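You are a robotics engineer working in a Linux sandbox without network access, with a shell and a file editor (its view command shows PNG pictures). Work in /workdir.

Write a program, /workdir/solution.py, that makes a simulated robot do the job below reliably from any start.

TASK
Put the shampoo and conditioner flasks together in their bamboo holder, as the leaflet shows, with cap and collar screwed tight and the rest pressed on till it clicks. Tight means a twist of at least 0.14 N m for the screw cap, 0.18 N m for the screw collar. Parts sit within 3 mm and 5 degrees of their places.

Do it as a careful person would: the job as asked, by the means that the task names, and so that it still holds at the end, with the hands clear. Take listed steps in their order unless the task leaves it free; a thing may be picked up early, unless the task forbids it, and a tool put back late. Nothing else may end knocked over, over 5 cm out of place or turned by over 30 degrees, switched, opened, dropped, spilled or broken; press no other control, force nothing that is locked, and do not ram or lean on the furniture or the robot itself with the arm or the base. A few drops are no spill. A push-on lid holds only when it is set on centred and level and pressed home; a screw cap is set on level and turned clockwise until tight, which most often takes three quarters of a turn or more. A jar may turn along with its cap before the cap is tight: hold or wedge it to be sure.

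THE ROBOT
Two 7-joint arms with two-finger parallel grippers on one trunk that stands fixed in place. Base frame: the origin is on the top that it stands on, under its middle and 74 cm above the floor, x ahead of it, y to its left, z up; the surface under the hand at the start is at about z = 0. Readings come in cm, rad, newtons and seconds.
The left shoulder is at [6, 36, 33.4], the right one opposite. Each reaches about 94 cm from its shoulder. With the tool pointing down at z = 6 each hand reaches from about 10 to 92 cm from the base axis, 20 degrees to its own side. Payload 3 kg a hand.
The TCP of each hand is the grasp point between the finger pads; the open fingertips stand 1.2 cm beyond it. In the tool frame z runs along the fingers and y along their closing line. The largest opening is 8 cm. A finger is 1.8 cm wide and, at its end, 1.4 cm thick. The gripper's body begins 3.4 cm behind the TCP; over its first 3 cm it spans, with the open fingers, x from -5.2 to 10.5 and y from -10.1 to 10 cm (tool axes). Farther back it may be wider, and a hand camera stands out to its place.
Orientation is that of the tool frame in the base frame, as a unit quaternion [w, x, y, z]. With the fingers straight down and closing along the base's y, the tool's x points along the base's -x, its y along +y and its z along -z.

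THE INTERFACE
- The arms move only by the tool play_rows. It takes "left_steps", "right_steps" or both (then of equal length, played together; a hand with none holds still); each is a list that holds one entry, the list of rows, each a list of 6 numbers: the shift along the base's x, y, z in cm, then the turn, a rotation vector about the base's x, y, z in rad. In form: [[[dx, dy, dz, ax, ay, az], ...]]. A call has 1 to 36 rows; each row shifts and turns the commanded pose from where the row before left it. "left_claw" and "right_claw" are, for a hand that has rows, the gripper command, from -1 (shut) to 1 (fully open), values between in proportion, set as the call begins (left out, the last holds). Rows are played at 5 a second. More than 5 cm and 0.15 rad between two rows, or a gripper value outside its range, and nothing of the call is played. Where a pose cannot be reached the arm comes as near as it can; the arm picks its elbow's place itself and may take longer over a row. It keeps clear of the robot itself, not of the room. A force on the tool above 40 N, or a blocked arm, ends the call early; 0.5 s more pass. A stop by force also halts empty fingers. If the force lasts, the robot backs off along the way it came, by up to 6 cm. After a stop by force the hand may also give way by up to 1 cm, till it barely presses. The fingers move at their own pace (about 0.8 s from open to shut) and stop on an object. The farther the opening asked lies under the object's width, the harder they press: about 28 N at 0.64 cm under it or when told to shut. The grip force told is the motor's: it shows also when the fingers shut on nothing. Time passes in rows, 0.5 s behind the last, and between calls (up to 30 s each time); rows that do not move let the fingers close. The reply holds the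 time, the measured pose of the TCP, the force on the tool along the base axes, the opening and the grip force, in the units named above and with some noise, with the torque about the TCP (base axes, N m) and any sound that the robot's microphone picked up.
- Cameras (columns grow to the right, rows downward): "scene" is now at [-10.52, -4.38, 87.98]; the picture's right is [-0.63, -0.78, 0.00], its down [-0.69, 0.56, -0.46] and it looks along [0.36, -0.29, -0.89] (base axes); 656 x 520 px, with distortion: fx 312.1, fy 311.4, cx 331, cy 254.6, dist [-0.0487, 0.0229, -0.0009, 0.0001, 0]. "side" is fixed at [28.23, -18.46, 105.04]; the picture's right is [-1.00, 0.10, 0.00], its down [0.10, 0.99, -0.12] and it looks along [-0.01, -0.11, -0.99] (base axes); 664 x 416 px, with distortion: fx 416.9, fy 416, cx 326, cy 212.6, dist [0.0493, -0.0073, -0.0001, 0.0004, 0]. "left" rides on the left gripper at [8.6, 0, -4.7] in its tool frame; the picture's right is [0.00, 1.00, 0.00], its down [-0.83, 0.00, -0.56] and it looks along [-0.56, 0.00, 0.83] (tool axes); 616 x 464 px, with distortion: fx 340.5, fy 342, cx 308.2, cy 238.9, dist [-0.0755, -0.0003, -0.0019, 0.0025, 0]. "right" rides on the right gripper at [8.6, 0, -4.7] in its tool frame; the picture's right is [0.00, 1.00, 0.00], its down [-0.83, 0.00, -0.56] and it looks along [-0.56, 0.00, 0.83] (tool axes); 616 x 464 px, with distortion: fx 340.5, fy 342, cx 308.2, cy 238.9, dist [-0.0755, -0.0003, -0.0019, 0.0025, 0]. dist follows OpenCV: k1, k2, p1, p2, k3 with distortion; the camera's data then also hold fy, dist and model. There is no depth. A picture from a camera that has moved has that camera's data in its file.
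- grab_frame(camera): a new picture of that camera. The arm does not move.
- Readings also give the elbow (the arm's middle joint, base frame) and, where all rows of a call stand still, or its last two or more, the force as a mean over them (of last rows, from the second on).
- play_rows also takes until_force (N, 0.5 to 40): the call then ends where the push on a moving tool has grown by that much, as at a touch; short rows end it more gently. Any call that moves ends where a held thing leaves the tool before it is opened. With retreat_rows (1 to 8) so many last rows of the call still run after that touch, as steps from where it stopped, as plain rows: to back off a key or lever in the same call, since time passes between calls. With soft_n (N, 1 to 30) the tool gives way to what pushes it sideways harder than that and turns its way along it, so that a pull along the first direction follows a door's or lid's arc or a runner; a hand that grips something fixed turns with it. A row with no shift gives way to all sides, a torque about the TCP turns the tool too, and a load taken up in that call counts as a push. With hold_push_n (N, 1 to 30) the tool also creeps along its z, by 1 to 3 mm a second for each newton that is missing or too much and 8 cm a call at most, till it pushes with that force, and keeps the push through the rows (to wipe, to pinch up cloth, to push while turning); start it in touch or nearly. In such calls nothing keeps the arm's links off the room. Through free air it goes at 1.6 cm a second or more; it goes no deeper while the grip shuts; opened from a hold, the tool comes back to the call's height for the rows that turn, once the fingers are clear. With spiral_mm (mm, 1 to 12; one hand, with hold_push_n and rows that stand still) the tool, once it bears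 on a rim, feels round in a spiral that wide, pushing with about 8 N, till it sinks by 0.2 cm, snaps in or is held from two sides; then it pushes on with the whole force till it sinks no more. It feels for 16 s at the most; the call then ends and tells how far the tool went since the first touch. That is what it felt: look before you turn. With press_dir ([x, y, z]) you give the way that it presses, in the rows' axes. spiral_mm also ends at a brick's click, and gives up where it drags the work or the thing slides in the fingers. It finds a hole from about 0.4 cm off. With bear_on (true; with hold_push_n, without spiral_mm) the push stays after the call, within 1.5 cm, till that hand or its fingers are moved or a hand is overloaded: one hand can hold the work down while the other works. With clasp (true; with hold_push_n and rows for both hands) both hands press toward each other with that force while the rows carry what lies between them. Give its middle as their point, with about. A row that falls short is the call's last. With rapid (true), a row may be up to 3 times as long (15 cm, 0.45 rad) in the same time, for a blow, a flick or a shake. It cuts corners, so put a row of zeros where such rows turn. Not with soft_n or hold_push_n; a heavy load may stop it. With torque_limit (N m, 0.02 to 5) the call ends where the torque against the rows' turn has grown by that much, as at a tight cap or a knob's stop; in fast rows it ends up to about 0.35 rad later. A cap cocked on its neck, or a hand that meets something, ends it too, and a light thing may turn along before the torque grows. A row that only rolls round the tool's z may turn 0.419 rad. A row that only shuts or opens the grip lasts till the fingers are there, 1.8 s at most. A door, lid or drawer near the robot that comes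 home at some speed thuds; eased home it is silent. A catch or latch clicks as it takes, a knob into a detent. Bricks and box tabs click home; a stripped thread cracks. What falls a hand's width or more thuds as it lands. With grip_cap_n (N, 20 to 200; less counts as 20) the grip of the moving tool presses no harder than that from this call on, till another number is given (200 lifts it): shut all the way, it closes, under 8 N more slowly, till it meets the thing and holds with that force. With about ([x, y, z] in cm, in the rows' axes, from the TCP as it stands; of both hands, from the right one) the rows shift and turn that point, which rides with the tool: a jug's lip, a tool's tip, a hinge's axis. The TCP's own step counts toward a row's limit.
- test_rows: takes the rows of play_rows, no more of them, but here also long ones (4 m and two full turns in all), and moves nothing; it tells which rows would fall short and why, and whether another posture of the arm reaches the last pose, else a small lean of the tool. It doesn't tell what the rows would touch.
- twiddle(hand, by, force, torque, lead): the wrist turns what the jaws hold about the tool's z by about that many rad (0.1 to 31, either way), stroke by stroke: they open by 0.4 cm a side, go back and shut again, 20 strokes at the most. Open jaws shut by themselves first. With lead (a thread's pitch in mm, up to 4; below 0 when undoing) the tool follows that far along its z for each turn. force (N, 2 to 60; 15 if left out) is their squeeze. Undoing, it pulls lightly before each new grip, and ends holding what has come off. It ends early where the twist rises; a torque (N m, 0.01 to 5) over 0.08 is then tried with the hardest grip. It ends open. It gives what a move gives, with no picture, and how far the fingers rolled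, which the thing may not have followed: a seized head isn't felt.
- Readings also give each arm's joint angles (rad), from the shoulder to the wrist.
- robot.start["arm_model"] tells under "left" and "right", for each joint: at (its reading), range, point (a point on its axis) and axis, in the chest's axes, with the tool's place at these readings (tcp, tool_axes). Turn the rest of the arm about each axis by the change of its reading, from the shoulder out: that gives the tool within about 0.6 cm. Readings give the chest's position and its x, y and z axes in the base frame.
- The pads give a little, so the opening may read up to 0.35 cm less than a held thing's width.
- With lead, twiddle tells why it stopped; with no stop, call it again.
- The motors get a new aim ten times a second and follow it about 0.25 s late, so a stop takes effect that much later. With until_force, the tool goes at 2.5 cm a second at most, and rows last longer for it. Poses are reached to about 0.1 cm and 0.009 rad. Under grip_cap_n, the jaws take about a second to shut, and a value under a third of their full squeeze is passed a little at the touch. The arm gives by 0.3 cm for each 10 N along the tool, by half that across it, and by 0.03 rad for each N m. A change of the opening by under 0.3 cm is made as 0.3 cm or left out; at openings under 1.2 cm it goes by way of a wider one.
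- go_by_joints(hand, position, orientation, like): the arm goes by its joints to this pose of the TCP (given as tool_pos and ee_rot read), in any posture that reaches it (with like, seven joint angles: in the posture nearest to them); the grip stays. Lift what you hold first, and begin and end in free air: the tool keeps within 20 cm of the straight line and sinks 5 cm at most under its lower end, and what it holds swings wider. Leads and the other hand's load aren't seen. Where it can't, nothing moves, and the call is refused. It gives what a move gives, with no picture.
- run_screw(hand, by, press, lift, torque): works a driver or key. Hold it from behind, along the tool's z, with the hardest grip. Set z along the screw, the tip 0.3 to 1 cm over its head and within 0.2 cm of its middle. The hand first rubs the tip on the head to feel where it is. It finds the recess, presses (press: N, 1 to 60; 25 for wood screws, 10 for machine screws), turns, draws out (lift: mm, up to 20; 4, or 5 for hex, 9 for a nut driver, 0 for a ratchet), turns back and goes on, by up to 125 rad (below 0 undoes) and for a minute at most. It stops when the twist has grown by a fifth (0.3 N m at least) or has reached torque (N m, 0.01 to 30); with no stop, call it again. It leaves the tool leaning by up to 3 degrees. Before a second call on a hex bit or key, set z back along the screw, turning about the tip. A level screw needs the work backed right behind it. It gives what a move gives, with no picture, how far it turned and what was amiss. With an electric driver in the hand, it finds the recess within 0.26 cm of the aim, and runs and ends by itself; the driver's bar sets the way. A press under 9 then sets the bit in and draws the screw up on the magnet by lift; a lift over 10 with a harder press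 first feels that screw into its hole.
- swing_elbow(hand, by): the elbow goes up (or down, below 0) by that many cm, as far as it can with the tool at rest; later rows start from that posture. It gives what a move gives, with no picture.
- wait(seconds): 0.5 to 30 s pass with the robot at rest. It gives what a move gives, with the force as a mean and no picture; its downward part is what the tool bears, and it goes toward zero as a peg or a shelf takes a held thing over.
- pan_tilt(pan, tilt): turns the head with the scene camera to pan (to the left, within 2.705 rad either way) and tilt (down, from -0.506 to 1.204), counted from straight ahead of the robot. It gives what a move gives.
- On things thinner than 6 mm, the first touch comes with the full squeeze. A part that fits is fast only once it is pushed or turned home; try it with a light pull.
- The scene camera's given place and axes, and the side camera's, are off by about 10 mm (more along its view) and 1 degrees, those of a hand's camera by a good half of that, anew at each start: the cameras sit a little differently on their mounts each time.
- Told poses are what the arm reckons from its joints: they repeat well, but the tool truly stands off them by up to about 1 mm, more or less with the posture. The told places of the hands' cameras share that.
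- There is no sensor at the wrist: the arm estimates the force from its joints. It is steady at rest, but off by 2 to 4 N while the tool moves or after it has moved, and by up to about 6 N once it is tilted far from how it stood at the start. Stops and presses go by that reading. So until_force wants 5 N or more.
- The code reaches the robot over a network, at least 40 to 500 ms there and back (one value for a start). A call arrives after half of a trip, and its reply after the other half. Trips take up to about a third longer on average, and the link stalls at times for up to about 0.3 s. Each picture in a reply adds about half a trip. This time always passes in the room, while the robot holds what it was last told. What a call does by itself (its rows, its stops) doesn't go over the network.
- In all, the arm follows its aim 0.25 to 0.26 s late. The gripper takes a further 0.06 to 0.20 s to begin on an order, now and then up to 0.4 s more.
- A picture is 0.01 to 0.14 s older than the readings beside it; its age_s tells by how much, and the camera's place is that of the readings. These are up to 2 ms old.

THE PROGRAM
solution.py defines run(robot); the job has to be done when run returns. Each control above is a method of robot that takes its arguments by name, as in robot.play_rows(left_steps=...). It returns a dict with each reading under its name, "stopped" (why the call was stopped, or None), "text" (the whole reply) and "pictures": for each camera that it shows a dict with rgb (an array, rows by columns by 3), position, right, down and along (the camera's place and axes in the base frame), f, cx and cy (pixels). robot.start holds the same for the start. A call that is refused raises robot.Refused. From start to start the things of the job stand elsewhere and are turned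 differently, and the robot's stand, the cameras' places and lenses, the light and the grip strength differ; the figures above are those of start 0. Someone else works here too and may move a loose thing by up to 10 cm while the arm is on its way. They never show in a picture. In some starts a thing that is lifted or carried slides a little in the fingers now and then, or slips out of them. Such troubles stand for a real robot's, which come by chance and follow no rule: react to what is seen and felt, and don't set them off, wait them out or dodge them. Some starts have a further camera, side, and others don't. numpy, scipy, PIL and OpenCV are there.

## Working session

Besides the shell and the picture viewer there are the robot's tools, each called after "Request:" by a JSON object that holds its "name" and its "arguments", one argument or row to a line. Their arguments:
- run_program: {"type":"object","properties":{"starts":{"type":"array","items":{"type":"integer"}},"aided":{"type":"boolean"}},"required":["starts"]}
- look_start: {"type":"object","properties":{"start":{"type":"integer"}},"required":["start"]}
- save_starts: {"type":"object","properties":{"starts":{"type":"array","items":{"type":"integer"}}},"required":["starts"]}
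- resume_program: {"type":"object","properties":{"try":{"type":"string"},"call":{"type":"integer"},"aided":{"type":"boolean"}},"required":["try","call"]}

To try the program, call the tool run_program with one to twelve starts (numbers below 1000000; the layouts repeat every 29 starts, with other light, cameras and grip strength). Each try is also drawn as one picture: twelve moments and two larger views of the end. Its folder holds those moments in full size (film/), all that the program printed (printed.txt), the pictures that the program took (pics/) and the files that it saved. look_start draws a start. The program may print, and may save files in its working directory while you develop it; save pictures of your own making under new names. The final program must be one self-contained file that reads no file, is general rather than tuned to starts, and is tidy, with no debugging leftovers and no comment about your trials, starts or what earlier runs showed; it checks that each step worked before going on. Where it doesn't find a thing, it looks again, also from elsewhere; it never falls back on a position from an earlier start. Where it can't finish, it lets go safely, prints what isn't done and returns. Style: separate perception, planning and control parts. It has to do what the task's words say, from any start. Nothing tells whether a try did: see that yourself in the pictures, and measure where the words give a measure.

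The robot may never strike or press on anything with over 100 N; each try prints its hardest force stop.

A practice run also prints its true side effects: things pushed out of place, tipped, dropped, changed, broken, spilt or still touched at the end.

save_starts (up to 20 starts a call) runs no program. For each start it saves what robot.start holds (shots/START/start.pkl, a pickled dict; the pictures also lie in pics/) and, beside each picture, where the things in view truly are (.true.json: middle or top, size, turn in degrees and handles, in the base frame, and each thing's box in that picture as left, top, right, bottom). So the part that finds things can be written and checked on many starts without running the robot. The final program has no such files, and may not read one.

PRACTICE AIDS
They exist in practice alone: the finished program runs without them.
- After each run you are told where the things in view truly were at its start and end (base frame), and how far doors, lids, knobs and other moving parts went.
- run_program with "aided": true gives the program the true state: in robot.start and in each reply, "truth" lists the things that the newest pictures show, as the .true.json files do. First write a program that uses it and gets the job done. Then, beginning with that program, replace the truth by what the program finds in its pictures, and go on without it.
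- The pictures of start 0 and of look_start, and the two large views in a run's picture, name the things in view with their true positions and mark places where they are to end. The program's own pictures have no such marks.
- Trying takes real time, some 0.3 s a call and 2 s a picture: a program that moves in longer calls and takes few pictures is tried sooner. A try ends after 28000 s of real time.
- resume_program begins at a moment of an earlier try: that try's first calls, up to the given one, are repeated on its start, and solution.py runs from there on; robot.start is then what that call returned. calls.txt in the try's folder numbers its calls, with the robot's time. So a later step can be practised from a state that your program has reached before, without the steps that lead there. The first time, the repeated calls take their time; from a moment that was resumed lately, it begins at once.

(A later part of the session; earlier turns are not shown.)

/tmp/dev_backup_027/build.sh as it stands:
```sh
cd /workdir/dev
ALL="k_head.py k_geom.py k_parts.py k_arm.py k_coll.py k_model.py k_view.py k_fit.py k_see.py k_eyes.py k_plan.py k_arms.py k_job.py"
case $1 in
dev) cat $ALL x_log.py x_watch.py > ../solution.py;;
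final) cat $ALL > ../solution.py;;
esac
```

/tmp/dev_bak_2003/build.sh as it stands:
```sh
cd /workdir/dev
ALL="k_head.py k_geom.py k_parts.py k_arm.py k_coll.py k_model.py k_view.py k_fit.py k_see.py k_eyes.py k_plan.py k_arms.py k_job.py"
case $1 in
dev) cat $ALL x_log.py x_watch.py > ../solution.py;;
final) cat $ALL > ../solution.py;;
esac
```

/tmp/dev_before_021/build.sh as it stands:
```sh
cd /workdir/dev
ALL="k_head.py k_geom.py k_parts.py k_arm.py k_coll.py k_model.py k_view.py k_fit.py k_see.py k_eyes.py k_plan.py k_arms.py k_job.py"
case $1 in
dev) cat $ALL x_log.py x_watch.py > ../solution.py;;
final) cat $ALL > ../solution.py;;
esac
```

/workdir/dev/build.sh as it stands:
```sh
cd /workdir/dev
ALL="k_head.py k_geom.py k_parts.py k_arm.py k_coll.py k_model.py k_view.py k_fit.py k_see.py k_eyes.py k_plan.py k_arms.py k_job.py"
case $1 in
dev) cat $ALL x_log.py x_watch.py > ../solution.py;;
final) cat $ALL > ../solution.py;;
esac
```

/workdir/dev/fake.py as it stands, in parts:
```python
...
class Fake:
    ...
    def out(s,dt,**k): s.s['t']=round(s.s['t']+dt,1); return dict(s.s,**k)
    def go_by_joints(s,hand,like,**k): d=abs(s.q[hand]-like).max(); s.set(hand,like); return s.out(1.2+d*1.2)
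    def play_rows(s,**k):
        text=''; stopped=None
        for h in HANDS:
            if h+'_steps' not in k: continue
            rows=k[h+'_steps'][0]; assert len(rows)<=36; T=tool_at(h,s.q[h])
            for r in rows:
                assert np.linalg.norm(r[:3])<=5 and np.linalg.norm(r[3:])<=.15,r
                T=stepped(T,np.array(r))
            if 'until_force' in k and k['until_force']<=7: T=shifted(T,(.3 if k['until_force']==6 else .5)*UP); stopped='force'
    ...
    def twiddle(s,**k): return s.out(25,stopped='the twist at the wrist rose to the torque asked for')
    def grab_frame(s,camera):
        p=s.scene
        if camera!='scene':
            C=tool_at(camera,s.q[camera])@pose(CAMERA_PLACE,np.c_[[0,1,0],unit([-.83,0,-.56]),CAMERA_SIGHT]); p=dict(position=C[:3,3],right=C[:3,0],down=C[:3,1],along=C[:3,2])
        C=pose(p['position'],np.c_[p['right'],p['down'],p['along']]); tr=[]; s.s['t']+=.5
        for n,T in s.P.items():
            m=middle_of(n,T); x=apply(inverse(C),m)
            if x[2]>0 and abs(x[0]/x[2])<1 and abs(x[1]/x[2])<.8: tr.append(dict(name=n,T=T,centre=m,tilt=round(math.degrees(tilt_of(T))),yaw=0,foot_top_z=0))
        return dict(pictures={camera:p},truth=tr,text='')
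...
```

Request:
{"name": "run_program", "arguments": {
  "starts": [193,195,197,199,200,201,236,212]
}}

```text
start 193: the program ran to its end; ended at 850 s after 422 calls; force stops 0; side effects: none; picture: runs/033_start193/film.png
truly, at the start (base frame, cm): flask holder middle [33.9, -22.6, 2.1], turned -45.0 degrees; shampoo flask middle [32.5, -5.2, 7.6], turned -35.0 degrees; conditioner flask middle [31.6, -39.9, 7.6], turned 1.0 degrees; inner vial middle [45.8, -33.2, 2.4], turned 12.0 degrees; neck plug middle [10.8, -6.2, 0.9], turned 75.0 degrees; screw cap middle [40.3, -8.8, 1.2], turned 116.0 degrees; oval compartment middle [19.5, -8.0, 2.1], turned 51.0 degrees; short flask top middle [19.9, -25.3, 1.2], turned -83.0 degrees; nozzle insert middle [26.8, -31.1, 1.0], turned -58.0 degrees; screw collar middle [51.4, -21.6, 0.9], turned -50.0 degrees; tall flask top middle [58.6, -34.2, 2.1], turned -83.0 degrees; leaflet middle [61.2, -3.9, 13.3], turned -42.0 degrees
truly, at the end (base frame, cm): flask holder middle [33.9, -22.6, 2.1], turned -45.0 degrees; shampoo flask middle [30.6, -18.6, 8.9], turned -45.0 degrees; conditioner flask middle [37.9, -26.0, 8.9], turned -44.0 degrees; inner vial middle [37.9, -26.0, 15.1], turned 31.0 degrees; neck plug middle [30.6, -18.6, 16.4], turned 121.0 degrees; screw cap middle [30.6, -18.6, 16.4], turned 108.0 degrees; oval compartment middle [30.6, -18.6, 16.8], turned 135.0 degrees; short flask top middle [30.6, -18.6, 19.3], turned -45.0 degrees; nozzle insert middle [37.9, -26.0, 17.9], turned -9.0 degrees; screw collar middle [37.9, -26.0, 16.0], turned -58.0 degrees; tall flask top middle [37.9, -26.0, 17.3], turned -44.0 degrees
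nozzle insert: things have moved about the nozzle insert
Both flasks are put together in their holder.

start 195: the program ran to its end; ended at 932 s after 444 calls; force stops 0; side effects: none; picture: runs/033_start195/film.png
truly, at the start (base frame, cm): flask holder middle [35.4, 24.9, 2.1], turned -136.0 degrees; shampoo flask middle [55.1, 30.5, 7.6], turned -175.0 degrees; conditioner flask middle [24.1, 32.3, 7.6], turned 147.0 degrees; inner vial middle [24.6, 9.8, 2.4], turned 62.0 degrees; neck plug middle [27.7, 43.9, 0.9], turned -172.0 degrees; screw cap middle [48.8, 47.9, 1.2], turned 53.0 degrees; oval compartment middle [38.1, 12.8, 2.1], turned 77.0 degrees; short flask top middle [41.9, 42.9, 1.2], turned -20.0 degrees; nozzle insert middle [31.7, -8.3, 1.0], turned -149.0 degrees; screw collar middle [32.7, 40.2, 0.9], turned -174.0 degrees; tall flask top middle [17.0, 19.1, 2.1], turned 122.0 degrees; leaflet middle [59.7, 4.2, 13.3], turned -132.0 degrees
truly, at the end (base frame, cm): flask holder middle [35.4, 24.9, 2.1], turned -136.0 degrees; shampoo flask middle [39.5, 28.2, 8.9], turned -136.0 degrees; conditioner flask middle [32.0, 21.0, 8.9], turned 46.0 degrees; inner vial middle [32.0, 21.0, 15.1], turned 61.0 degrees; neck plug middle [39.5, 28.2, 16.4], turned -145.0 degrees; screw cap middle [39.5, 28.2, 16.4], turned 68.0 degrees; oval compartment middle [39.5, 28.2, 16.8], turned -136.0 degrees; short flask top middle [39.5, 28.2, 19.3], turned -136.0 degrees; nozzle insert middle [32.0, 21.0, 17.9], turned -148.0 degrees; screw collar middle [32.0, 21.0, 16.0], turned -141.0 degrees; tall flask top middle [32.0, 21.0, 17.3], turned -133.0 degrees
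Both flasks are put together in their holder.

start 197: the program ran to its end; ended at 886 s after 444 calls; force stops 0; side effects: none; picture: runs/033_start197/film.png
truly, at the start (base frame, cm): flask holder middle [30.3, -14.2, 2.1], turned 141.0 degrees; shampoo flask middle [35.6, -4.1, 7.6], turned 126.0 degrees; conditioner flask middle [44.1, -39.9, 7.6], turned -167.0 degrees; inner vial middle [59.0, -28.6, 2.4], turned -59.0 degrees; neck plug middle [12.8, -10.9, 0.9], turned -17.0 degrees; screw cap middle [24.6, 6.5, 1.2], turned -54.0 degrees; oval compartment middle [15.1, 0.9, 2.1], turned 75.0 degrees; short flask top middle [18.3, -30.4, 1.2], turned -169.0 degrees; nozzle insert middle [51.5, -33.2, 1.0], turned -41.0 degrees; screw collar middle [37.9, -33.4, 0.9], turned -54.0 degrees; tall flask top middle [24.4, -43.8, 2.1], turned 53.0 degrees; leaflet middle [57.1, -0.8, 13.3], turned -52.0 degrees
truly, at the end (base frame, cm): flask holder middle [30.3, -14.2, 2.1], turned 141.0 degrees; shampoo flask middle [34.1, -17.8, 8.9], turned 142.0 degrees; conditioner flask middle [25.9, -11.3, 8.9], turned -39.0 degrees; inner vial middle [25.9, -11.2, 15.1], turned -42.0 degrees; neck plug middle [34.1, -17.8, 16.4], turned 35.0 degrees; screw cap middle [34.1, -17.8, 16.4], turned -92.0 degrees; oval compartment middle [34.1, -17.8, 16.8], turned -39.0 degrees; short flask top middle [34.1, -17.8, 19.3], turned 142.0 degrees; nozzle insert middle [25.9, -11.2, 17.9], turned -37.0 degrees; screw collar middle [25.9, -11.3, 16.0], turned -70.0 degrees; tall flask top middle [25.9, -11.3, 17.3], turned -40.0 degrees
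inner vial: the inner vial is not in the grip as it should be
Both flasks are put together in their holder.

start 199: the program ran to its end; ended at 811 s after 425 calls; force stops 0; side effects: none; picture: runs/033_start199/film.png
truly, at the start (base frame, cm): flask holder middle [26.0, -21.6, 2.1], turned 46.0 degrees; shampoo flask middle [9.4, -6.8, 7.6], turned -95.0 degrees; conditioner flask middle [43.6, -44.8, 7.6], turned 64.0 degrees; inner vial middle [50.9, -27.3, 2.4], turned 12.0 degrees; neck plug middle [34.7, -42.4, 0.9], turned -114.0 degrees; screw cap middle [18.9, 0.6, 1.2], turned -94.0 degrees; oval compartment middle [11.4, -16.9, 2.1], turned 36.0 degrees; short flask top middle [39.5, -35.7, 1.2], turned -48.0 degrees; nozzle insert middle [52.8, -41.1, 1.0], turned 116.0 degrees; screw collar middle [38.2, -7.9, 0.9], turned -43.0 degrees; tall flask top middle [67.8, -30.5, 2.1], turned 83.0 degrees; leaflet middle [50.5, 5.1, 13.3], turned -33.0 degrees
truly, at the end (base frame, cm): flask holder middle [26.0, -21.6, 2.1], turned 46.0 degrees; shampoo flask middle [22.1, -25.1, 8.9], turned 46.0 degrees; conditioner flask middle [29.4, -17.6, 8.9], turned 47.0 degrees; inner vial middle [29.4, -17.7, 15.1], turned 0.0 degrees; neck plug middle [22.1, -25.1, 16.4], turned -53.0 degrees; screw cap middle [22.1, -25.1, 16.4], turned -75.0 degrees; oval compartment middle [22.1, -25.1, 16.8], turned -134.0 degrees; short flask top middle [22.1, -25.1, 19.3], turned -134.0 degrees; nozzle insert middle [29.4, -17.7, 17.9], turned 116.0 degrees; screw collar middle [29.4, -17.6, 16.0], turned -48.0 degrees; tall flask top middle [29.4, -17.6, 17.3], turned -133.0 degrees
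Both flasks are put together in their holder.

start 200: the program ran to its end; ended at 842 s after 423 calls; force stops 1, the hardest at 40 N; side effects: none; picture: runs/033_start200/film.png
truly, at the start (base frame, cm): flask holder middle [29.1, -9.0, 2.1], turned 38.0 degrees; shampoo flask middle [42.6, -22.3, 7.6], turned -19.0 degrees; conditioner flask middle [46.5, -32.8, 7.6], turned 34.0 degrees; inner vial middle [43.9, -12.6, 2.4], turned -123.0 degrees; neck plug middle [31.9, -27.6, 0.9], turned 1.0 degrees; screw cap middle [18.7, -2.1, 1.2], turned 22.0 degrees; oval compartment middle [5.9, -8.8, 2.1], turned -107.0 degrees; short flask top middle [20.7, 8.5, 1.2], turned -24.0 degrees; nozzle insert middle [24.3, -33.5, 1.0], turned 154.0 degrees; screw collar middle [35.9, -46.6, 0.9], turned 139.0 degrees; tall flask top middle [39.5, -39.4, 2.1], turned -148.0 degrees; leaflet middle [58.8, -6.7, 13.3], turned -47.0 degrees
truly, at the end (base frame, cm): flask holder middle [29.1, -9.0, 2.1], turned 38.0 degrees; shampoo flask middle [24.8, -11.8, 8.9], turned -142.0 degrees; conditioner flask middle [32.9, -5.5, 8.9], turned 39.0 degrees; inner vial middle [33.0, -5.5, 15.1], turned -161.0 degrees; neck plug middle [24.8, -11.8, 16.4], turned -2.0 degrees; screw cap middle [24.8, -11.8, 16.4], turned 17.0 degrees; oval compartment middle [24.8, -11.8, 16.8], turned -141.0 degrees; short flask top middle [24.8, -11.8, 19.3], turned -142.0 degrees; nozzle insert middle [33.0, -5.5, 17.9], turned -167.0 degrees; screw collar middle [32.9, -5.5, 16.0], turned -130.0 degrees; tall flask top middle [32.9, -5.5, 17.3], turned -141.0 degrees
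shampoo flask: the shampoo flask slipped in the fingers
Both flasks are put together in their holder.

start 201: the program ran to its end; ended at 1080 s after 589 calls; force stops 0; side effects: none; picture: runs/033_start201/film.png
truly, at the start (base frame, cm): flask holder middle [36.0, 25.6, 2.1], turned -138.0 degrees; shampoo flask middle [44.8, 15.2, 7.6], turned 116.0 degrees; conditioner flask middle [17.5, 24.6, 7.6], turned 60.0 degrees; inner vial middle [13.8, 1.9, 2.4], turned 155.0 degrees; neck plug middle [63.0, 37.2, 0.9], turned -49.0 degrees; screw cap middle [35.7, 50.1, 1.2], turned 108.0 degrees; oval compartment middle [59.3, 50.6, 2.1], turned -173.0 degrees; short flask top middle [54.1, 34.5, 1.2], turned -148.0 degrees; nozzle insert middle [6.6, 22.0, 1.0], turned 90.0 degrees; screw collar middle [39.8, 42.1, 0.9], turned -48.0 degrees; tall flask top middle [22.1, 5.4, 2.1], turned 91.0 degrees; leaflet middle [57.8, -0.2, 13.3], turned -130.0 degrees
truly, at the end (base frame, cm): flask holder middle [36.0, 25.6, 2.1], turned -138.0 degrees; shampoo flask middle [40.2, 28.8, 8.9], turned 42.0 degrees; conditioner flask middle [32.3, 21.9, 8.9], turned 43.0 degrees; inner vial middle [32.4, 21.9, 15.1], turned -166.0 degrees; neck plug middle [40.2, 28.8, 16.4], turned -7.0 degrees; screw cap middle [40.2, 28.8, 16.4], turned 148.0 degrees; oval compartment middle [40.2, 28.8, 16.8], turned -138.0 degrees; short flask top middle [40.2, 28.8, 19.3], turned -138.0 degrees; nozzle insert middle [32.4, 21.9, 17.9], turned -167.0 degrees; screw collar middle [32.3, 21.9, 16.0], turned -101.0 degrees; tall flask top middle [32.3, 21.9, 17.3], turned -136.0 degrees
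screw cap: the screw cap slipped in the fingers
tall flask top: the tall flask top slipped in the fingers
Both flasks are put together in their holder.

start 236: the program ran to its end; ended at 1079 s after 566 calls; force stops 0; side effects: none; picture: runs/033_start236/film.png
truly, at the start (base frame, cm): flask holder middle [45.8, 35.1, 2.1], turned 48.0 degrees; shampoo flask middle [17.8, 29.0, 7.6], turned 70.0 degrees; conditioner flask middle [28.1, 14.8, 7.6], turned 36.0 degrees; inner vial middle [19.1, 16.7, 2.4], turned 136.0 degrees; neck plug middle [46.7, 54.5, 0.9], turned -174.0 degrees; screw cap middle [65.3, 37.0, 1.2], turned -150.0 degrees; oval compartment middle [43.3, 15.6, 2.1], turned 10.0 degrees; short flask top middle [32.0, 50.2, 1.2], turned 88.0 degrees; nozzle insert middle [23.1, 6.0, 1.0], turned 17.0 degrees; screw collar middle [24.9, -13.6, 0.9], turned 54.0 degrees; tall flask top middle [28.2, -0.3, 2.1], turned 47.0 degrees; leaflet middle [59.4, 6.2, 13.3], turned -142.0 degrees
truly, at the end (base frame, cm): flask holder middle [45.8, 35.1, 2.1], turned 48.0 degrees; shampoo flask middle [42.0, 31.5, 8.9], turned 48.0 degrees; conditioner flask middle [48.9, 39.2, 8.9], turned -131.0 degrees; inner vial middle [49.0, 39.2, 15.1], turned 109.0 degrees; neck plug middle [42.0, 31.5, 16.4], turned 173.0 degrees; screw cap middle [42.0, 31.5, 16.4], turned 179.0 degrees; oval compartment middle [42.0, 31.5, 16.8], turned -131.0 degrees; short flask top middle [42.0, 31.5, 19.3], turned 48.0 degrees; nozzle insert middle [49.0, 39.3, 17.9], turned 119.0 degrees; screw collar middle [48.9, 39.2, 16.0], turned 141.0 degrees; tall flask top middle [48.9, 39.2, 17.3], turned 50.0 degrees
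screw cap: things have moved about the screw cap
tall flask top: the tall flask top slipped in the fingers
tall flask top: the tall flask top did not go on
Both flasks are put together in their holder.

start 212: the program ran to its end; ended at 981 s after 529 calls; force stops 0; side effects: none; picture: runs/033_start212/film.png
truly, at the start (base frame, cm): flask holder middle [37.1, -24.4, 2.1], turned 138.0 degrees; shampoo flask middle [33.6, 0.8, 7.6], turned -12.0 degrees; conditioner flask middle [32.3, -45.8, 7.6], turned -103.0 degrees; inner vial middle [57.5, -26.8, 2.4], turned 154.0 degrees; neck plug middle [33.3, -35.1, 0.9], turned -26.0 degrees; screw cap middle [7.5, -2.5, 1.2], turned 45.0 degrees; oval compartment middle [11.9, -19.3, 2.1], turned -50.0 degrees; short flask top middle [40.7, -13.9, 1.2], turned 127.0 degrees; nozzle insert middle [42.8, -38.3, 1.0], turned -24.0 degrees; screw collar middle [60.5, -37.6, 0.9], turned 17.0 degrees; tall flask top middle [23.7, -38.6, 2.1], turned 107.0 degrees; leaflet middle [52.3, 5.3, 13.3], turned -43.0 degrees
truly, at the end (base frame, cm): flask holder middle [37.1, -24.4, 2.1], turned 138.0 degrees; shampoo flask middle [40.7, -28.2, 8.9], turned -42.0 degrees; conditioner flask middle [33.1, -21.2, 8.9], turned -42.0 degrees; inner vial middle [33.1, -21.2, 15.1], turned 93.0 degrees; neck plug middle [40.7, -28.2, 16.4], turned -11.0 degrees; screw cap middle [40.7, -28.2, 16.4], turned 95.0 degrees; oval compartment middle [40.7, -28.2, 16.8], turned -41.0 degrees; short flask top middle [40.7, -28.2, 19.3], turned 138.0 degrees; nozzle insert middle [33.1, -21.2, 17.9], turned 28.0 degrees; screw collar middle [33.1, -21.2, 16.0], turned 72.0 degrees; tall flask top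 middle [33.1, -21.2, 17.3], turned 139.0 degrees
neck plug: the left arm has no way (it found no way there; nothing moved)
tall flask top: the tall flask top slipped in the fingers
Both flasks are put together in their holder.
```

```bash
cd /workdir && grep -v -E "^[0-9]+ [0-9.]+ s [a-z_]+$" runs/033_start200/calls.txt | head; sed -n 36,100p runs/033_start200/calls.txt | tr '\n' ';' | sed 's/play_rows/P/g; s/go_by_joints/G/g; s/grab_frame/PIC/g; s/ s / /g'; echo; ls runs/033_start200/film; ls runs/033_start200/pics | grep png | sed -n 12,36p | tr '\n' ' '
```

```text
36 84.5 P;37 85.8 P;38 87.5 G;39 87.7 PIC;40 92.0 G;41 92.2 PIC;42 96.7 P;43 100.4 G;44 100.6 PIC;45 102.5 P;46 105.2 P;47 105.4 PIC;48 107.3 P;49 108.4 P;50 110.2 P;51 111.4 P;52 112.7 P;53 115.5 P;54 117.5 P;55 118.8 P;56 119.0 PIC;57 120.7 P;58 121.7 P;59 122.9 P;60 126.4 P;61 127.5 P;62 128.9 P;63 129.0 PIC;64 130.3 P;65 133.9 G;66 134.2 PIC;67 135.9 P;68 138.7 P;69 138.9 PIC;70 140.5 P;71 141.6 P;72 143.4 P;73 144.5 P;74 145.8 P;75 148.6 P;76 151.3 P;77 153.8 P;78 154.0 PIC;79 155.8 P;80 157.0 P;81 158.1 P;82 161.9 P;83 163.0 P;84 164.5 P;85 164.7 PIC;86 166.7 P;87 168.8 G;88 169.0 PIC;89 170.9 P;90 173.7 P;91 173.9 PIC;92 175.2 P;93 176.3 P;94 177.4 P;95 178.7 P;96 179.6 P;97 180.9 P;98 183.8 P;99 185.3 P;100 187.3 P;
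00_0s.png
01_13s.png
02_66s.png
03_88s.png
04_115s.png
05_162s.png
06_204s.png
07_286s.png
08_412s.png
09_513s.png
10_765s.png
11_842s.png
024_left.png 028_left.png 032_left.png 036_left.png 050_left.png 053_left.png 057_left.png 061_left.png 072_left.png 081_left.png 084_left.png 088_left.png 099_left.png 107_left.png 110_left.png 114_left.png 125_left.png 133_left.png 137_left.png 140_left.png 151_left.png 161_left.png 165_left.png 177_left.png 180_left.png 
```

View /workdir/runs/033_start200/film.png

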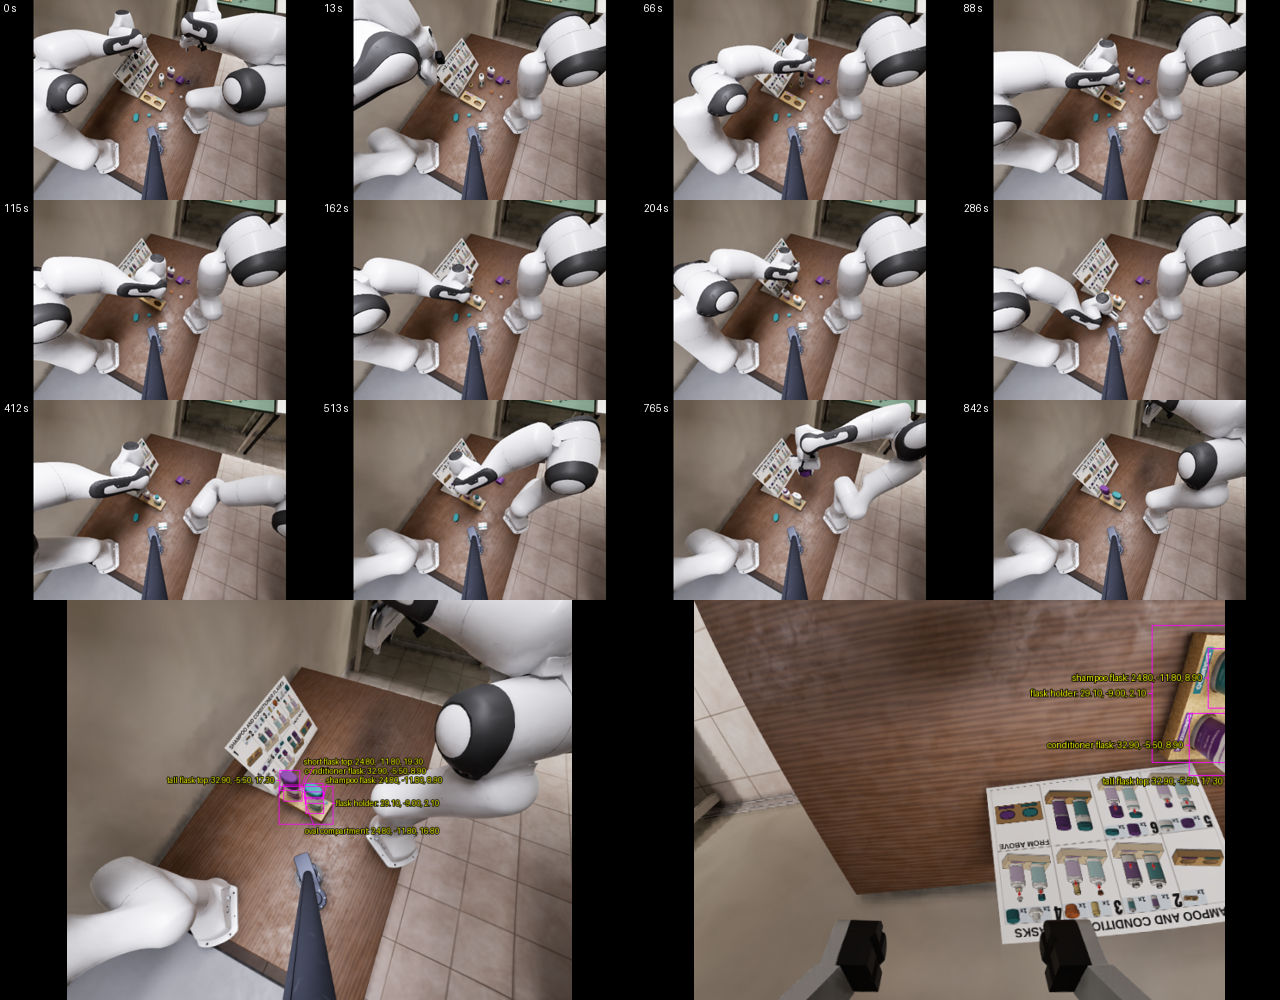

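```bash
cd /workdir && bash dev/build.sh dev && python3 -c "import solution"
```

```text
(no output)
```

Request:
{"name": "run_program", "arguments": {
  "starts": [200,212],
  "aided": true
}}

```text
start 200: the program ran to its end; ended at 843 s after 427 calls; force stops 0; side effects: none; picture: runs/034_start200/film.png
truly, at the start (base frame, cm): flask holder middle [29.1, -9.0, 2.1], turned 38.0 degrees; shampoo flask middle [42.6, -22.3, 7.6], turned -19.0 degrees; conditioner flask middle [46.5, -32.8, 7.6], turned 34.0 degrees; inner vial middle [43.9, -12.6, 2.4], turned -123.0 degrees; neck plug middle [31.9, -27.6, 0.9], turned 1.0 degrees; screw cap middle [18.7, -2.1, 1.2], turned 22.0 degrees; oval compartment middle [5.9, -8.8, 2.1], turned -107.0 degrees; short flask top middle [20.7, 8.5, 1.2], turned -24.0 degrees; nozzle insert middle [24.3, -33.5, 1.0], turned 154.0 degrees; screw collar middle [35.9, -46.6, 0.9], turned 139.0 degrees; tall flask top middle [39.5, -39.4, 2.1], turned -148.0 degrees; leaflet middle [58.8, -6.7, 13.3], turned -47.0 degrees
truly, at the end (base frame, cm): flask holder middle [29.1, -9.0, 2.1], turned 38.0 degrees; shampoo flask middle [24.7, -11.9, 8.9], turned -141.0 degrees; conditioner flask middle [32.9, -5.5, 8.9], turned 37.0 degrees; inner vial middle [33.0, -5.5, 15.1], turned -162.0 degrees; neck plug middle [24.7, -11.9, 16.4], turned 10.0 degrees; screw cap middle [24.7, -11.9, 16.4], turned 16.0 degrees; oval compartment middle [24.7, -11.9, 16.8], turned -141.0 degrees; short flask top middle [24.7, -11.9, 19.3], turned -141.0 degrees; nozzle insert middle [33.0, -5.5, 17.9], turned 174.0 degrees; screw collar middle [32.9, -5.5, 16.0], turned -129.0 degrees; tall flask top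 middle [32.9, -5.5, 17.3], turned -143.0 degrees
tall flask top: the tall flask top slipped in the fingers
Both flasks are put together in their holder.
cpu 102 robot time 841.6 views 76 calls 424 MB 276
BAD 1 LOST 0 REFUSED 0 again ['press_again neck plug'] CHECK ok

start 212: the program ran to its end; ended at 1081 s after 588 calls; force stops 0; side effects: none; picture: runs/034_start212/film.png
truly, at the start (base frame, cm): flask holder middle [37.1, -24.4, 2.1], turned 138.0 degrees; shampoo flask middle [33.6, 0.8, 7.6], turned -12.0 degrees; conditioner flask middle [32.3, -45.8, 7.6], turned -103.0 degrees; inner vial middle [57.5, -26.8, 2.4], turned 154.0 degrees; neck plug middle [33.3, -35.1, 0.9], turned -26.0 degrees; screw cap middle [7.5, -2.5, 1.2], turned 45.0 degrees; oval compartment middle [11.9, -19.3, 2.1], turned -50.0 degrees; short flask top middle [40.7, -13.9, 1.2], turned 127.0 degrees; nozzle insert middle [42.8, -38.3, 1.0], turned -24.0 degrees; screw collar middle [60.5, -37.6, 0.9], turned 17.0 degrees; tall flask top middle [23.7, -38.6, 2.1], turned 107.0 degrees; leaflet middle [52.3, 5.3, 13.3], turned -43.0 degrees
truly, at the end (base frame, cm): flask holder middle [37.1, -24.4, 2.1], turned 138.0 degrees; shampoo flask middle [40.7, -28.2, 8.9], turned -42.0 degrees; conditioner flask middle [33.0, -21.2, 8.9], turned -45.0 degrees; inner vial middle [33.1, -21.1, 15.1], turned 80.0 degrees; neck plug middle [40.7, -28.2, 16.4], turned -38.0 degrees; screw cap middle [40.7, -28.2, 16.4], turned 99.0 degrees; oval compartment middle [40.7, -28.2, 16.8], turned -42.0 degrees; short flask top middle [40.7, -28.2, 19.3], turned 137.0 degrees; nozzle insert middle [33.1, -21.1, 17.9], turned 33.0 degrees; screw collar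 middle [33.0, -21.2, 16.0], turned -68.0 degrees; tall flask top middle [33.0, -21.2, 17.3], turned -46.0 degrees
screw cap: the screw cap slipped in the fingers
screw collar: the screw collar slipped in the fingers
screw collar: the screw collar slipped in the fingers
Both flasks are put together in their holder.
cpu 161 robot time 1080.3 views 106 calls 585 MB 296
BAD 2 LOST 0 REFUSED 0 again [] CHECK ok
```

```bash
cd /workdir && grep -n -A12 "press_again neck" runs/034_start200/log.txt | cut -c1-190; grep -h " BAD" runs/034_start2*/log.txt | cut -c1-160; cat > solution.py <<'E'
def run(robot):
    print([l for l in robot.start["text"].split("\n") if "stop" in l.lower()])
E
```

```text
58:#88 t=161.7 press_again neck plug
59-   v21 sight shampoo flask by [0.07 0.05 0.01] err [ 0.05  0.03 -0.04] tilt 0 yaw 0
60-  #93 play_rows left {'until_force': 7.0} t=169.5 p=[24.78, -11.87, 18.58] F=[0.9, 0.2, 2.1] o=0.0 stopped in row 9 TOUCH 
61-  #94 play_rows left {'hold_push_n': 16.0} t=171.2 p=[24.82, -12.03, 18.53] F=[-0.9, 0.5, 15.1] o=0.0  
62-  #95 play_rows left {'hold_push_n': 30.0} t=172.9 p=[24.87, -12.12, 18.41] F=[-1.9, 2.1, 28.2] o=0.0  ['heard: snap']
63-   v22 rise neck plug -0.05 true [15.5, 17.2] tilt 0 err [ 0.04  0.02 -0.03] tilt 0 yaw 0
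64-#98 t=176.1 carry_out inner vial left cost 0.3 lean 0 at [ 43.9 -12.6   5.2] spot None
65-   v23 sight inner vial by [-0.01 -0.01  0.08] err [-0.02  0.   -0.08] tilt 0 yaw 0
66-  #103 play_rows left {'until_force': 14.0} t=186.6 p=[43.87, -12.66, 5.18] F=[0.5, 0.2, -0.4] o=4.6  
67-   v24 sight inner vial by [0.03 0.01 0.04] err [ 0.01  0.01 -0.08] tilt 0 yaw 0
68-#109 t=193.3 fit inner vial
69-   v25 sight conditioner flask by [-0.04 -0.    0.01] err [-0.06 -0.   -0.08] tilt 0 yaw 0
70-   v25 held inner vial by [-0.05  0.    0.06] [-0. -0.  0.] err [ 0.08 -0.09  0.01] tilt 0 yaw 0
   v2 found screw collar [ 49.5 -37.9   1.8] tilt 90 err [13.59  8.72  0.91] tilt 90 yaw 0 BAD
   v24 held inner vial by [-0.51 -0.03  0.16] [-0. -2.  0.] err [-0.43 -0.19 -0.13] tilt -2 yaw 0 BAD
   v91 sight tall flask top by [-0.79  0.03 -0.04] err [-0.71 -0.14 -0.02] tilt -0 yaw -2 BAD
```

Request:
{"name": "resume_program", "arguments": {
  "try": "033_start200",
  "call": 420
}}

```text
start 200: the program ran to its end; ended at 837 s after 0 calls; force stops 1, the hardest at 40 N; side effects: none; picture: runs/035_start200/film.png
truly, at the start (base frame, cm): flask holder middle [29.1, -9.0, 2.1], turned 38.0 degrees; shampoo flask middle [42.6, -22.3, 7.6], turned -19.0 degrees; conditioner flask middle [46.5, -32.8, 7.6], turned 34.0 degrees; inner vial middle [43.9, -12.6, 2.4], turned -123.0 degrees; neck plug middle [31.9, -27.6, 0.9], turned 1.0 degrees; screw cap middle [18.7, -2.1, 1.2], turned 22.0 degrees; oval compartment middle [5.9, -8.8, 2.1], turned -107.0 degrees; short flask top middle [20.7, 8.5, 1.2], turned -24.0 degrees; nozzle insert middle [24.3, -33.5, 1.0], turned 154.0 degrees; screw collar middle [35.9, -46.6, 0.9], turned 139.0 degrees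; tall flask top middle [39.5, -39.4, 2.1], turned -148.0 degrees; leaflet middle [58.8, -6.7, 13.3], turned -47.0 degrees
truly, at the end (base frame, cm): flask holder middle [29.1, -9.0, 2.1], turned 38.0 degrees; shampoo flask middle [24.8, -11.8, 8.9], turned -142.0 degrees; conditioner flask middle [32.9, -5.5, 8.9], turned 39.0 degrees; inner vial middle [33.0, -5.5, 15.1], turned -161.0 degrees; neck plug middle [24.8, -11.8, 16.4], turned -2.0 degrees; screw cap middle [24.8, -11.8, 16.4], turned 17.0 degrees; oval compartment middle [24.8, -11.8, 16.8], turned -141.0 degrees; short flask top middle [24.8, -11.8, 19.3], turned -142.0 degrees; nozzle insert middle [33.0, -5.5, 17.9], turned -167.0 degrees; screw collar middle [32.9, -5.5, 16.0], turned -130.0 degrees; tall flask top middle [32.9, -5.5, 17.3], turned -141.0 degrees; leaflet middle [58.8, -6.7, 13.3], turned -47.0 degrees
['stops so far: 1, the hardest at 40 N']
```

```bash
cd /workdir && bash dev/build.sh final && md5sum solution.py /tmp/solution_030.py && wc -l solution.py && python3 -c "import ast;ast.parse(open('solution.py').read());print('ok')"
```

```text
d806cf59b6bb1dfcec6c0c56b638da63  solution.py
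d806cf59b6bb1dfcec6c0c56b638da63  /tmp/solution_030.py
2718 solution.py
ok
```

Request:
{"name": "run_program", "arguments": {
  "starts": [202,204,206,208,209,211,215,216]
}}

```text
start 202: the program ran to its end; ended at 883 s after 447 calls; force stops 0; side effects: none; picture: runs/036_start202/film.png
truly, at the start (base frame, cm): flask holder middle [33.9, -18.5, 2.1], turned -149.0 degrees; shampoo flask middle [24.5, -32.2, 2.0], turned -75.0 degrees; conditioner flask middle [26.1, -37.4, 7.6], turned 20.0 degrees; inner vial middle [44.8, -44.8, 2.4], turned -114.0 degrees; neck plug middle [32.8, -4.2, 0.9], turned 31.0 degrees; screw cap middle [12.3, 5.0, 1.2], turned -99.0 degrees; oval compartment middle [25.7, 5.8, 2.1], turned 174.0 degrees; short flask top middle [21.9, -4.3, 1.2], turned 135.0 degrees; nozzle insert middle [52.1, -22.2, 1.0], turned -66.0 degrees; screw collar middle [22.0, -27.5, 0.9], turned 41.0 degrees; tall flask top middle [66.2, -29.5, 2.1], turned 72.0 degrees; leaflet middle [52.4, 1.8, 13.3], turned -43.0 degrees
truly, at the end (base frame, cm): flask holder middle [33.9, -18.5, 2.1], turned -149.0 degrees; shampoo flask middle [38.6, -16.2, 8.9], turned -149.0 degrees; conditioner flask middle [29.6, -21.5, 8.9], turned 29.0 degrees; inner vial middle [29.5, -21.5, 15.1], turned -132.0 degrees; neck plug middle [38.6, -16.2, 16.4], turned 32.0 degrees; screw cap middle [38.6, -16.2, 16.4], turned -161.0 degrees; oval compartment middle [38.6, -16.2, 16.8], turned 30.0 degrees; short flask top middle [38.6, -16.2, 19.3], turned -150.0 degrees; nozzle insert middle [29.5, -21.5, 17.9], turned -110.0 degrees; screw collar middle [29.6, -21.5, 16.0], turned 51.0 degrees; tall flask top middle [29.6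, -21.5, 17.3], turned -152.0 degrees
screw cap: things have moved about the screw cap
Both flasks are put together in their holder.

start 204: the program ran to its end; ended at 971 s after 522 calls; force stops 0; side effects: none; picture: runs/036_start204/film.png
truly, at the start (base frame, cm): flask holder middle [29.1, -26.7, 2.1], turned 73.0 degrees; shampoo flask middle [29.7, 0.3, 7.6], turned -26.0 degrees; conditioner flask middle [54.9, -39.1, 7.6], turned -2.0 degrees; inner vial middle [7.2, -24.3, 2.4], turned -66.0 degrees; neck plug middle [6.6, -11.3, 0.9], turned 78.0 degrees; screw cap middle [10.5, -5.9, 1.2], turned 172.0 degrees; oval compartment middle [15.6, 3.7, 2.1], turned -50.0 degrees; short flask top middle [23.8, -9.9, 1.2], turned 8.0 degrees; nozzle insert middle [47.6, -22.5, 1.0], turned 125.0 degrees; screw collar middle [41.1, -14.7, 0.9], turned -101.0 degrees; tall flask top middle [46.8, -31.6, 2.1], turned -129.0 degrees; leaflet middle [62.0, -10.1, 13.3], turned -40.0 degrees
truly, at the end (base frame, cm): flask holder middle [29.1, -26.7, 2.1], turned 73.0 degrees; shampoo flask middle [27.1, -31.5, 8.9], turned -107.0 degrees; conditioner flask middle [30.2, -21.6, 8.9], turned 71.0 degrees; inner vial middle [30.2, -21.6, 15.1], turned -36.0 degrees; neck plug middle [27.1, -31.5, 16.4], turned 129.0 degrees; screw cap middle [27.1, -31.5, 16.4], turned -111.0 degrees; oval compartment middle [27.1, -31.5, 16.8], turned -107.0 degrees; short flask top middle [27.1, -31.5, 19.3], turned -107.0 degrees; nozzle insert middle [30.2, -21.6, 17.9], turned 89.0 degrees; screw collar middle [30.2, -21.6, 16.0], turned -114.0 degrees; tall flask top middle [30.2, -21.6, 17.3], turned -108.0 degrees
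shampoo flask: the shampoo flask slipped in the fingers
shampoo flask: the shampoo flask slipped in the fingers
nozzle insert: the nozzle insert slipped in the fingers
oval compartment: the oval compartment slipped in the fingers
Both flasks are put together in their holder.

start 206: the simulator could not run this start; take another

start 208: the program ran to its end; ended at 929 s after 503 calls; force stops 0; side effects: none; picture: runs/036_start208/film.png
truly, at the start (base frame, cm): flask holder middle [36.2, -24.5, 2.1], turned -34.0 degrees; shampoo flask middle [27.7, -33.0, 7.6], turned -33.0 degrees; conditioner flask middle [29.6, -49.4, 7.6], turned -128.0 degrees; inner vial middle [18.0, -30.1, 2.4], turned 76.0 degrees; neck plug middle [2.8, -22.2, 0.9], turned -115.0 degrees; screw cap middle [31.5, -4.2, 1.2], turned -174.0 degrees; oval compartment middle [21.7, 5.2, 2.1], turned -148.0 degrees; short flask top middle [17.8, -16.2, 1.2], turned 115.0 degrees; nozzle insert middle [65.5, -37.9, 1.0], turned -165.0 degrees; screw collar middle [47.7, -18.9, 0.9], turned -102.0 degrees; tall flask top middle [53.4, -34.7, 2.1], turned -134.0 degrees; leaflet middle [53.6, -0.4, 13.3], turned -48.0 degrees
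truly, at the end (base frame, cm): flask holder middle [36.2, -24.5, 2.1], turned -34.0 degrees; shampoo flask middle [32.1, -21.3, 8.9], turned -33.0 degrees; conditioner flask middle [40.7, -27.1, 8.9], turned -33.0 degrees; inner vial middle [40.7, -27.1, 15.1], turned 58.0 degrees; neck plug middle [32.1, -21.3, 16.4], turned 151.0 degrees; screw cap middle [32.1, -21.3, 16.4], turned 178.0 degrees; oval compartment middle [32.1, -21.3, 16.8], turned -32.0 degrees; short flask top middle [32.1, -21.3, 19.3], turned 147.0 degrees; nozzle insert middle [40.7, -27.1, 17.9], turned -137.0 degrees; screw collar middle [40.7, -27.1, 16.0], turned -157.0 degrees; tall flask top middle [40.7, -27.1, 17.3], turned 148.0 degrees
conditioner flask: the conditioner flask slipped in the fingers
Both flasks are put together in their holder.

start 209: the program ran to its end; ended at 820 s after 431 calls; force stops 0; side effects: none; picture: runs/036_start209/film.png
truly, at the start (base frame, cm): flask holder middle [44.5, -27.2, 2.1], turned -113.0 degrees; shampoo flask middle [29.3, 2.6, 7.6], turned -5.0 degrees; conditioner flask middle [64.1, -41.9, 7.6], turned -169.0 degrees; inner vial middle [28.2, -42.3, 2.4], turned -53.0 degrees; neck plug middle [24.9, -7.0, 0.9], turned -25.0 degrees; screw cap middle [12.6, -9.3, 1.2], turned -32.0 degrees; oval compartment middle [7.6, -18.8, 2.1], turned 13.0 degrees; short flask top middle [19.7, -13.9, 1.2], turned 79.0 degrees; nozzle insert middle [57.7, -33.3, 1.0], turned -106.0 degrees; screw collar middle [20.4, -30.6, 0.9], turned 67.0 degrees; tall flask top middle [24.5, -50.4, 2.1], turned -140.0 degrees; leaflet middle [53.6, 4.0, 13.3], turned -46.0 degrees
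truly, at the end (base frame, cm): flask holder middle [44.5, -27.2, 2.1], turned -113.0 degrees; shampoo flask middle [47.0, -22.6, 8.9], turned -113.0 degrees; conditioner flask middle [42.9, -32.1, 8.9], turned -113.0 degrees; inner vial middle [42.9, -32.1, 15.1], turned -59.0 degrees; neck plug middle [47.0, -22.6, 16.4], turned -18.0 degrees; screw cap middle [47.0, -22.6, 16.4], turned 16.0 degrees; oval compartment middle [47.0, -22.6, 16.8], turned 67.0 degrees; short flask top middle [47.0, -22.6, 19.3], turned 67.0 degrees; nozzle insert middle [42.9, -32.1, 17.9], turned -128.0 degrees; screw collar middle [42.9, -32.1, 16.0], turned 67.0 degrees; tall flask top middle [42.9, -32.1, 17.3], turned -114.0 degrees
Both flasks are put together in their holder.

start 211: the program ran to its end; ended at 820 s after 446 calls; force stops 0; side effects: none; picture: runs/036_start211/film.png
truly, at the start (base frame, cm): flask holder middle [28.4, 15.7, 2.1], turned -137.0 degrees; shampoo flask middle [23.6, 30.2, 7.6], turned 145.0 degrees; conditioner flask middle [19.7, 1.3, 7.6], turned -56.0 degrees; inner vial middle [22.3, -7.1, 2.4], turned 117.0 degrees; neck plug middle [4.6, 9.2, 0.9], turned -133.0 degrees; screw cap middle [55.9, 36.6, 1.2], turned -135.0 degrees; oval compartment middle [35.8, 33.9, 2.1], turned 82.0 degrees; short flask top middle [47.7, 29.0, 1.2], turned 83.0 degrees; nozzle insert middle [38.0, 12.0, 1.0], turned -120.0 degrees; screw collar middle [9.4, 0.4, 0.9], turned -160.0 degrees; tall flask top middle [1.1, 18.9, 2.1], turned 87.0 degrees; leaflet middle [55.0, -0.5, 13.3], turned -142.0 degrees
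truly, at the end (base frame, cm): flask holder middle [28.4, 15.7, 2.1], turned -137.0 degrees; shampoo flask middle [32.5, 19.0, 8.9], turned 43.0 degrees; conditioner flask middle [24.8, 11.9, 8.9], turned 42.0 degrees; inner vial middle [24.9, 11.9, 15.1], turned 98.0 degrees; neck plug middle [32.5, 19.0, 16.4], turned 179.0 degrees; screw cap middle [32.5, 19.0, 16.4], turned -173.0 degrees; oval compartment middle [32.5, 19.0, 16.8], turned -137.0 degrees; short flask top middle [32.5, 19.0, 19.3], turned 42.0 degrees; nozzle insert middle [24.9, 11.9, 17.9], turned -123.0 degrees; screw collar middle [24.8, 11.9, 16.0], turned 175.0 degrees; tall flask top middle [24.8, 11.9, 17.3], turned -138.0 degrees
neck plug: things have moved about the neck plug
Both flasks are put together in their holder.

start 215: the program ran to its end; ended at 995 s after 497 calls; force stops 0; side effects: none; picture: runs/036_start215/film.png
truly, at the start (base frame, cm): flask holder middle [31.8, -14.1, 2.1], turned -122.0 degrees; shampoo flask middle [47.5, -23.7, 7.6], turned -45.0 degrees; conditioner flask middle [42.8, -29.9, 7.6], turned 22.0 degrees; inner vial middle [50.3, -17.2, 2.4], turned 103.0 degrees; neck plug middle [32.6, -33.3, 0.9], turned -56.0 degrees; screw cap middle [36.3, -26.2, 1.2], turned -116.0 degrees; oval compartment middle [8.4, -12.5, 2.1], turned -57.0 degrees; short flask top middle [19.2, 4.8, 1.2], turned 160.0 degrees; nozzle insert middle [27.1, -38.4, 1.0], turned -72.0 degrees; screw collar middle [32.1, -49.8, 0.9], turned -169.0 degrees; tall flask top middle [22.5, -46.3, 2.1], turned -40.0 degrees; leaflet middle [55.7, -1.5, 13.3], turned -41.0 degrees
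truly, at the end (base frame, cm): flask holder middle [31.8, -14.1, 2.1], turned -122.0 degrees; shampoo flask middle [34.9, -9.9, 8.9], turned 60.0 degrees; conditioner flask middle [29.4, -18.8, 8.9], turned 58.0 degrees; inner vial middle [29.4, -18.8, 15.1], turned 71.0 degrees; neck plug middle [34.9, -9.9, 16.4], turned -41.0 degrees; screw cap middle [34.9, -9.9, 16.4], turned -130.0 degrees; oval compartment middle [34.9, -9.9, 16.8], turned 60.0 degrees; short flask top middle [34.9, -9.9, 19.3], turned 60.0 degrees; nozzle insert middle [29.4, -18.8, 17.9], turned -58.0 degrees; screw collar middle [29.4, -18.8, 16.0], turned -23.0 degrees; tall flask top middle [29.4, -18.8, 17.3], turned 58.0 degrees
screw collar: the screw collar slipped in the fingers
tall flask top: things have moved about the tall flask top
tall flask top: things have moved about the tall flask top
tall flask top: the tall flask top slipped in the fingers
Both flasks are put together in their holder.

start 216: the program ran to its end; ended at 773 s after 395 calls; force stops 0; side effects: none; picture: runs/036_start216/film.png
truly, at the start (base frame, cm): flask holder middle [32.9, 23.7, 2.1], turned -134.0 degrees; shampoo flask middle [44.2, 36.5, 7.6], turned 146.0 degrees; conditioner flask middle [15.4, -9.1, 7.6], turned -106.0 degrees; inner vial middle [5.4, 17.7, 2.4], turned -26.0 degrees; neck plug middle [49.6, 27.7, 0.9], turned -28.0 degrees; screw cap middle [38.6, 8.2, 1.2], turned 3.0 degrees; oval compartment middle [63.9, 31.0, 2.1], turned -66.0 degrees; short flask top middle [20.7, 27.1, 1.2], turned 147.0 degrees; nozzle insert middle [34.0, 5.5, 1.0], turned 138.0 degrees; screw collar middle [23.8, 11.5, 0.9], turned -73.0 degrees; tall flask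 top middle [15.3, 4.6, 2.1], turned -44.0 degrees; leaflet middle [56.4, -1.4, 13.3], turned -147.0 degrees
truly, at the end (base frame, cm): flask holder middle [32.9, 23.7, 2.1], turned -134.0 degrees; shampoo flask middle [36.8, 27.1, 8.9], turned -133.0 degrees; conditioner flask middle [29.6, 19.7, 8.9], turned 45.0 degrees; inner vial middle [29.5, 19.7, 15.1], turned -74.0 degrees; neck plug middle [36.8, 27.1, 16.4], turned -30.0 degrees; screw cap middle [36.8, 27.1, 16.4], turned 11.0 degrees; oval compartment middle [36.8, 27.1, 16.8], turned -133.0 degrees; short flask top middle [36.8, 27.1, 19.3], turned 48.0 degrees; nozzle insert middle [29.5, 19.7, 17.9], turned 152.0 degrees; screw collar middle [29.6, 19.7, 16.0], turned -82.0 degrees; tall flask top middle [29.6, 19.7, 17.3], turned -134.0 degrees
Both flasks are put together in their holder.
```

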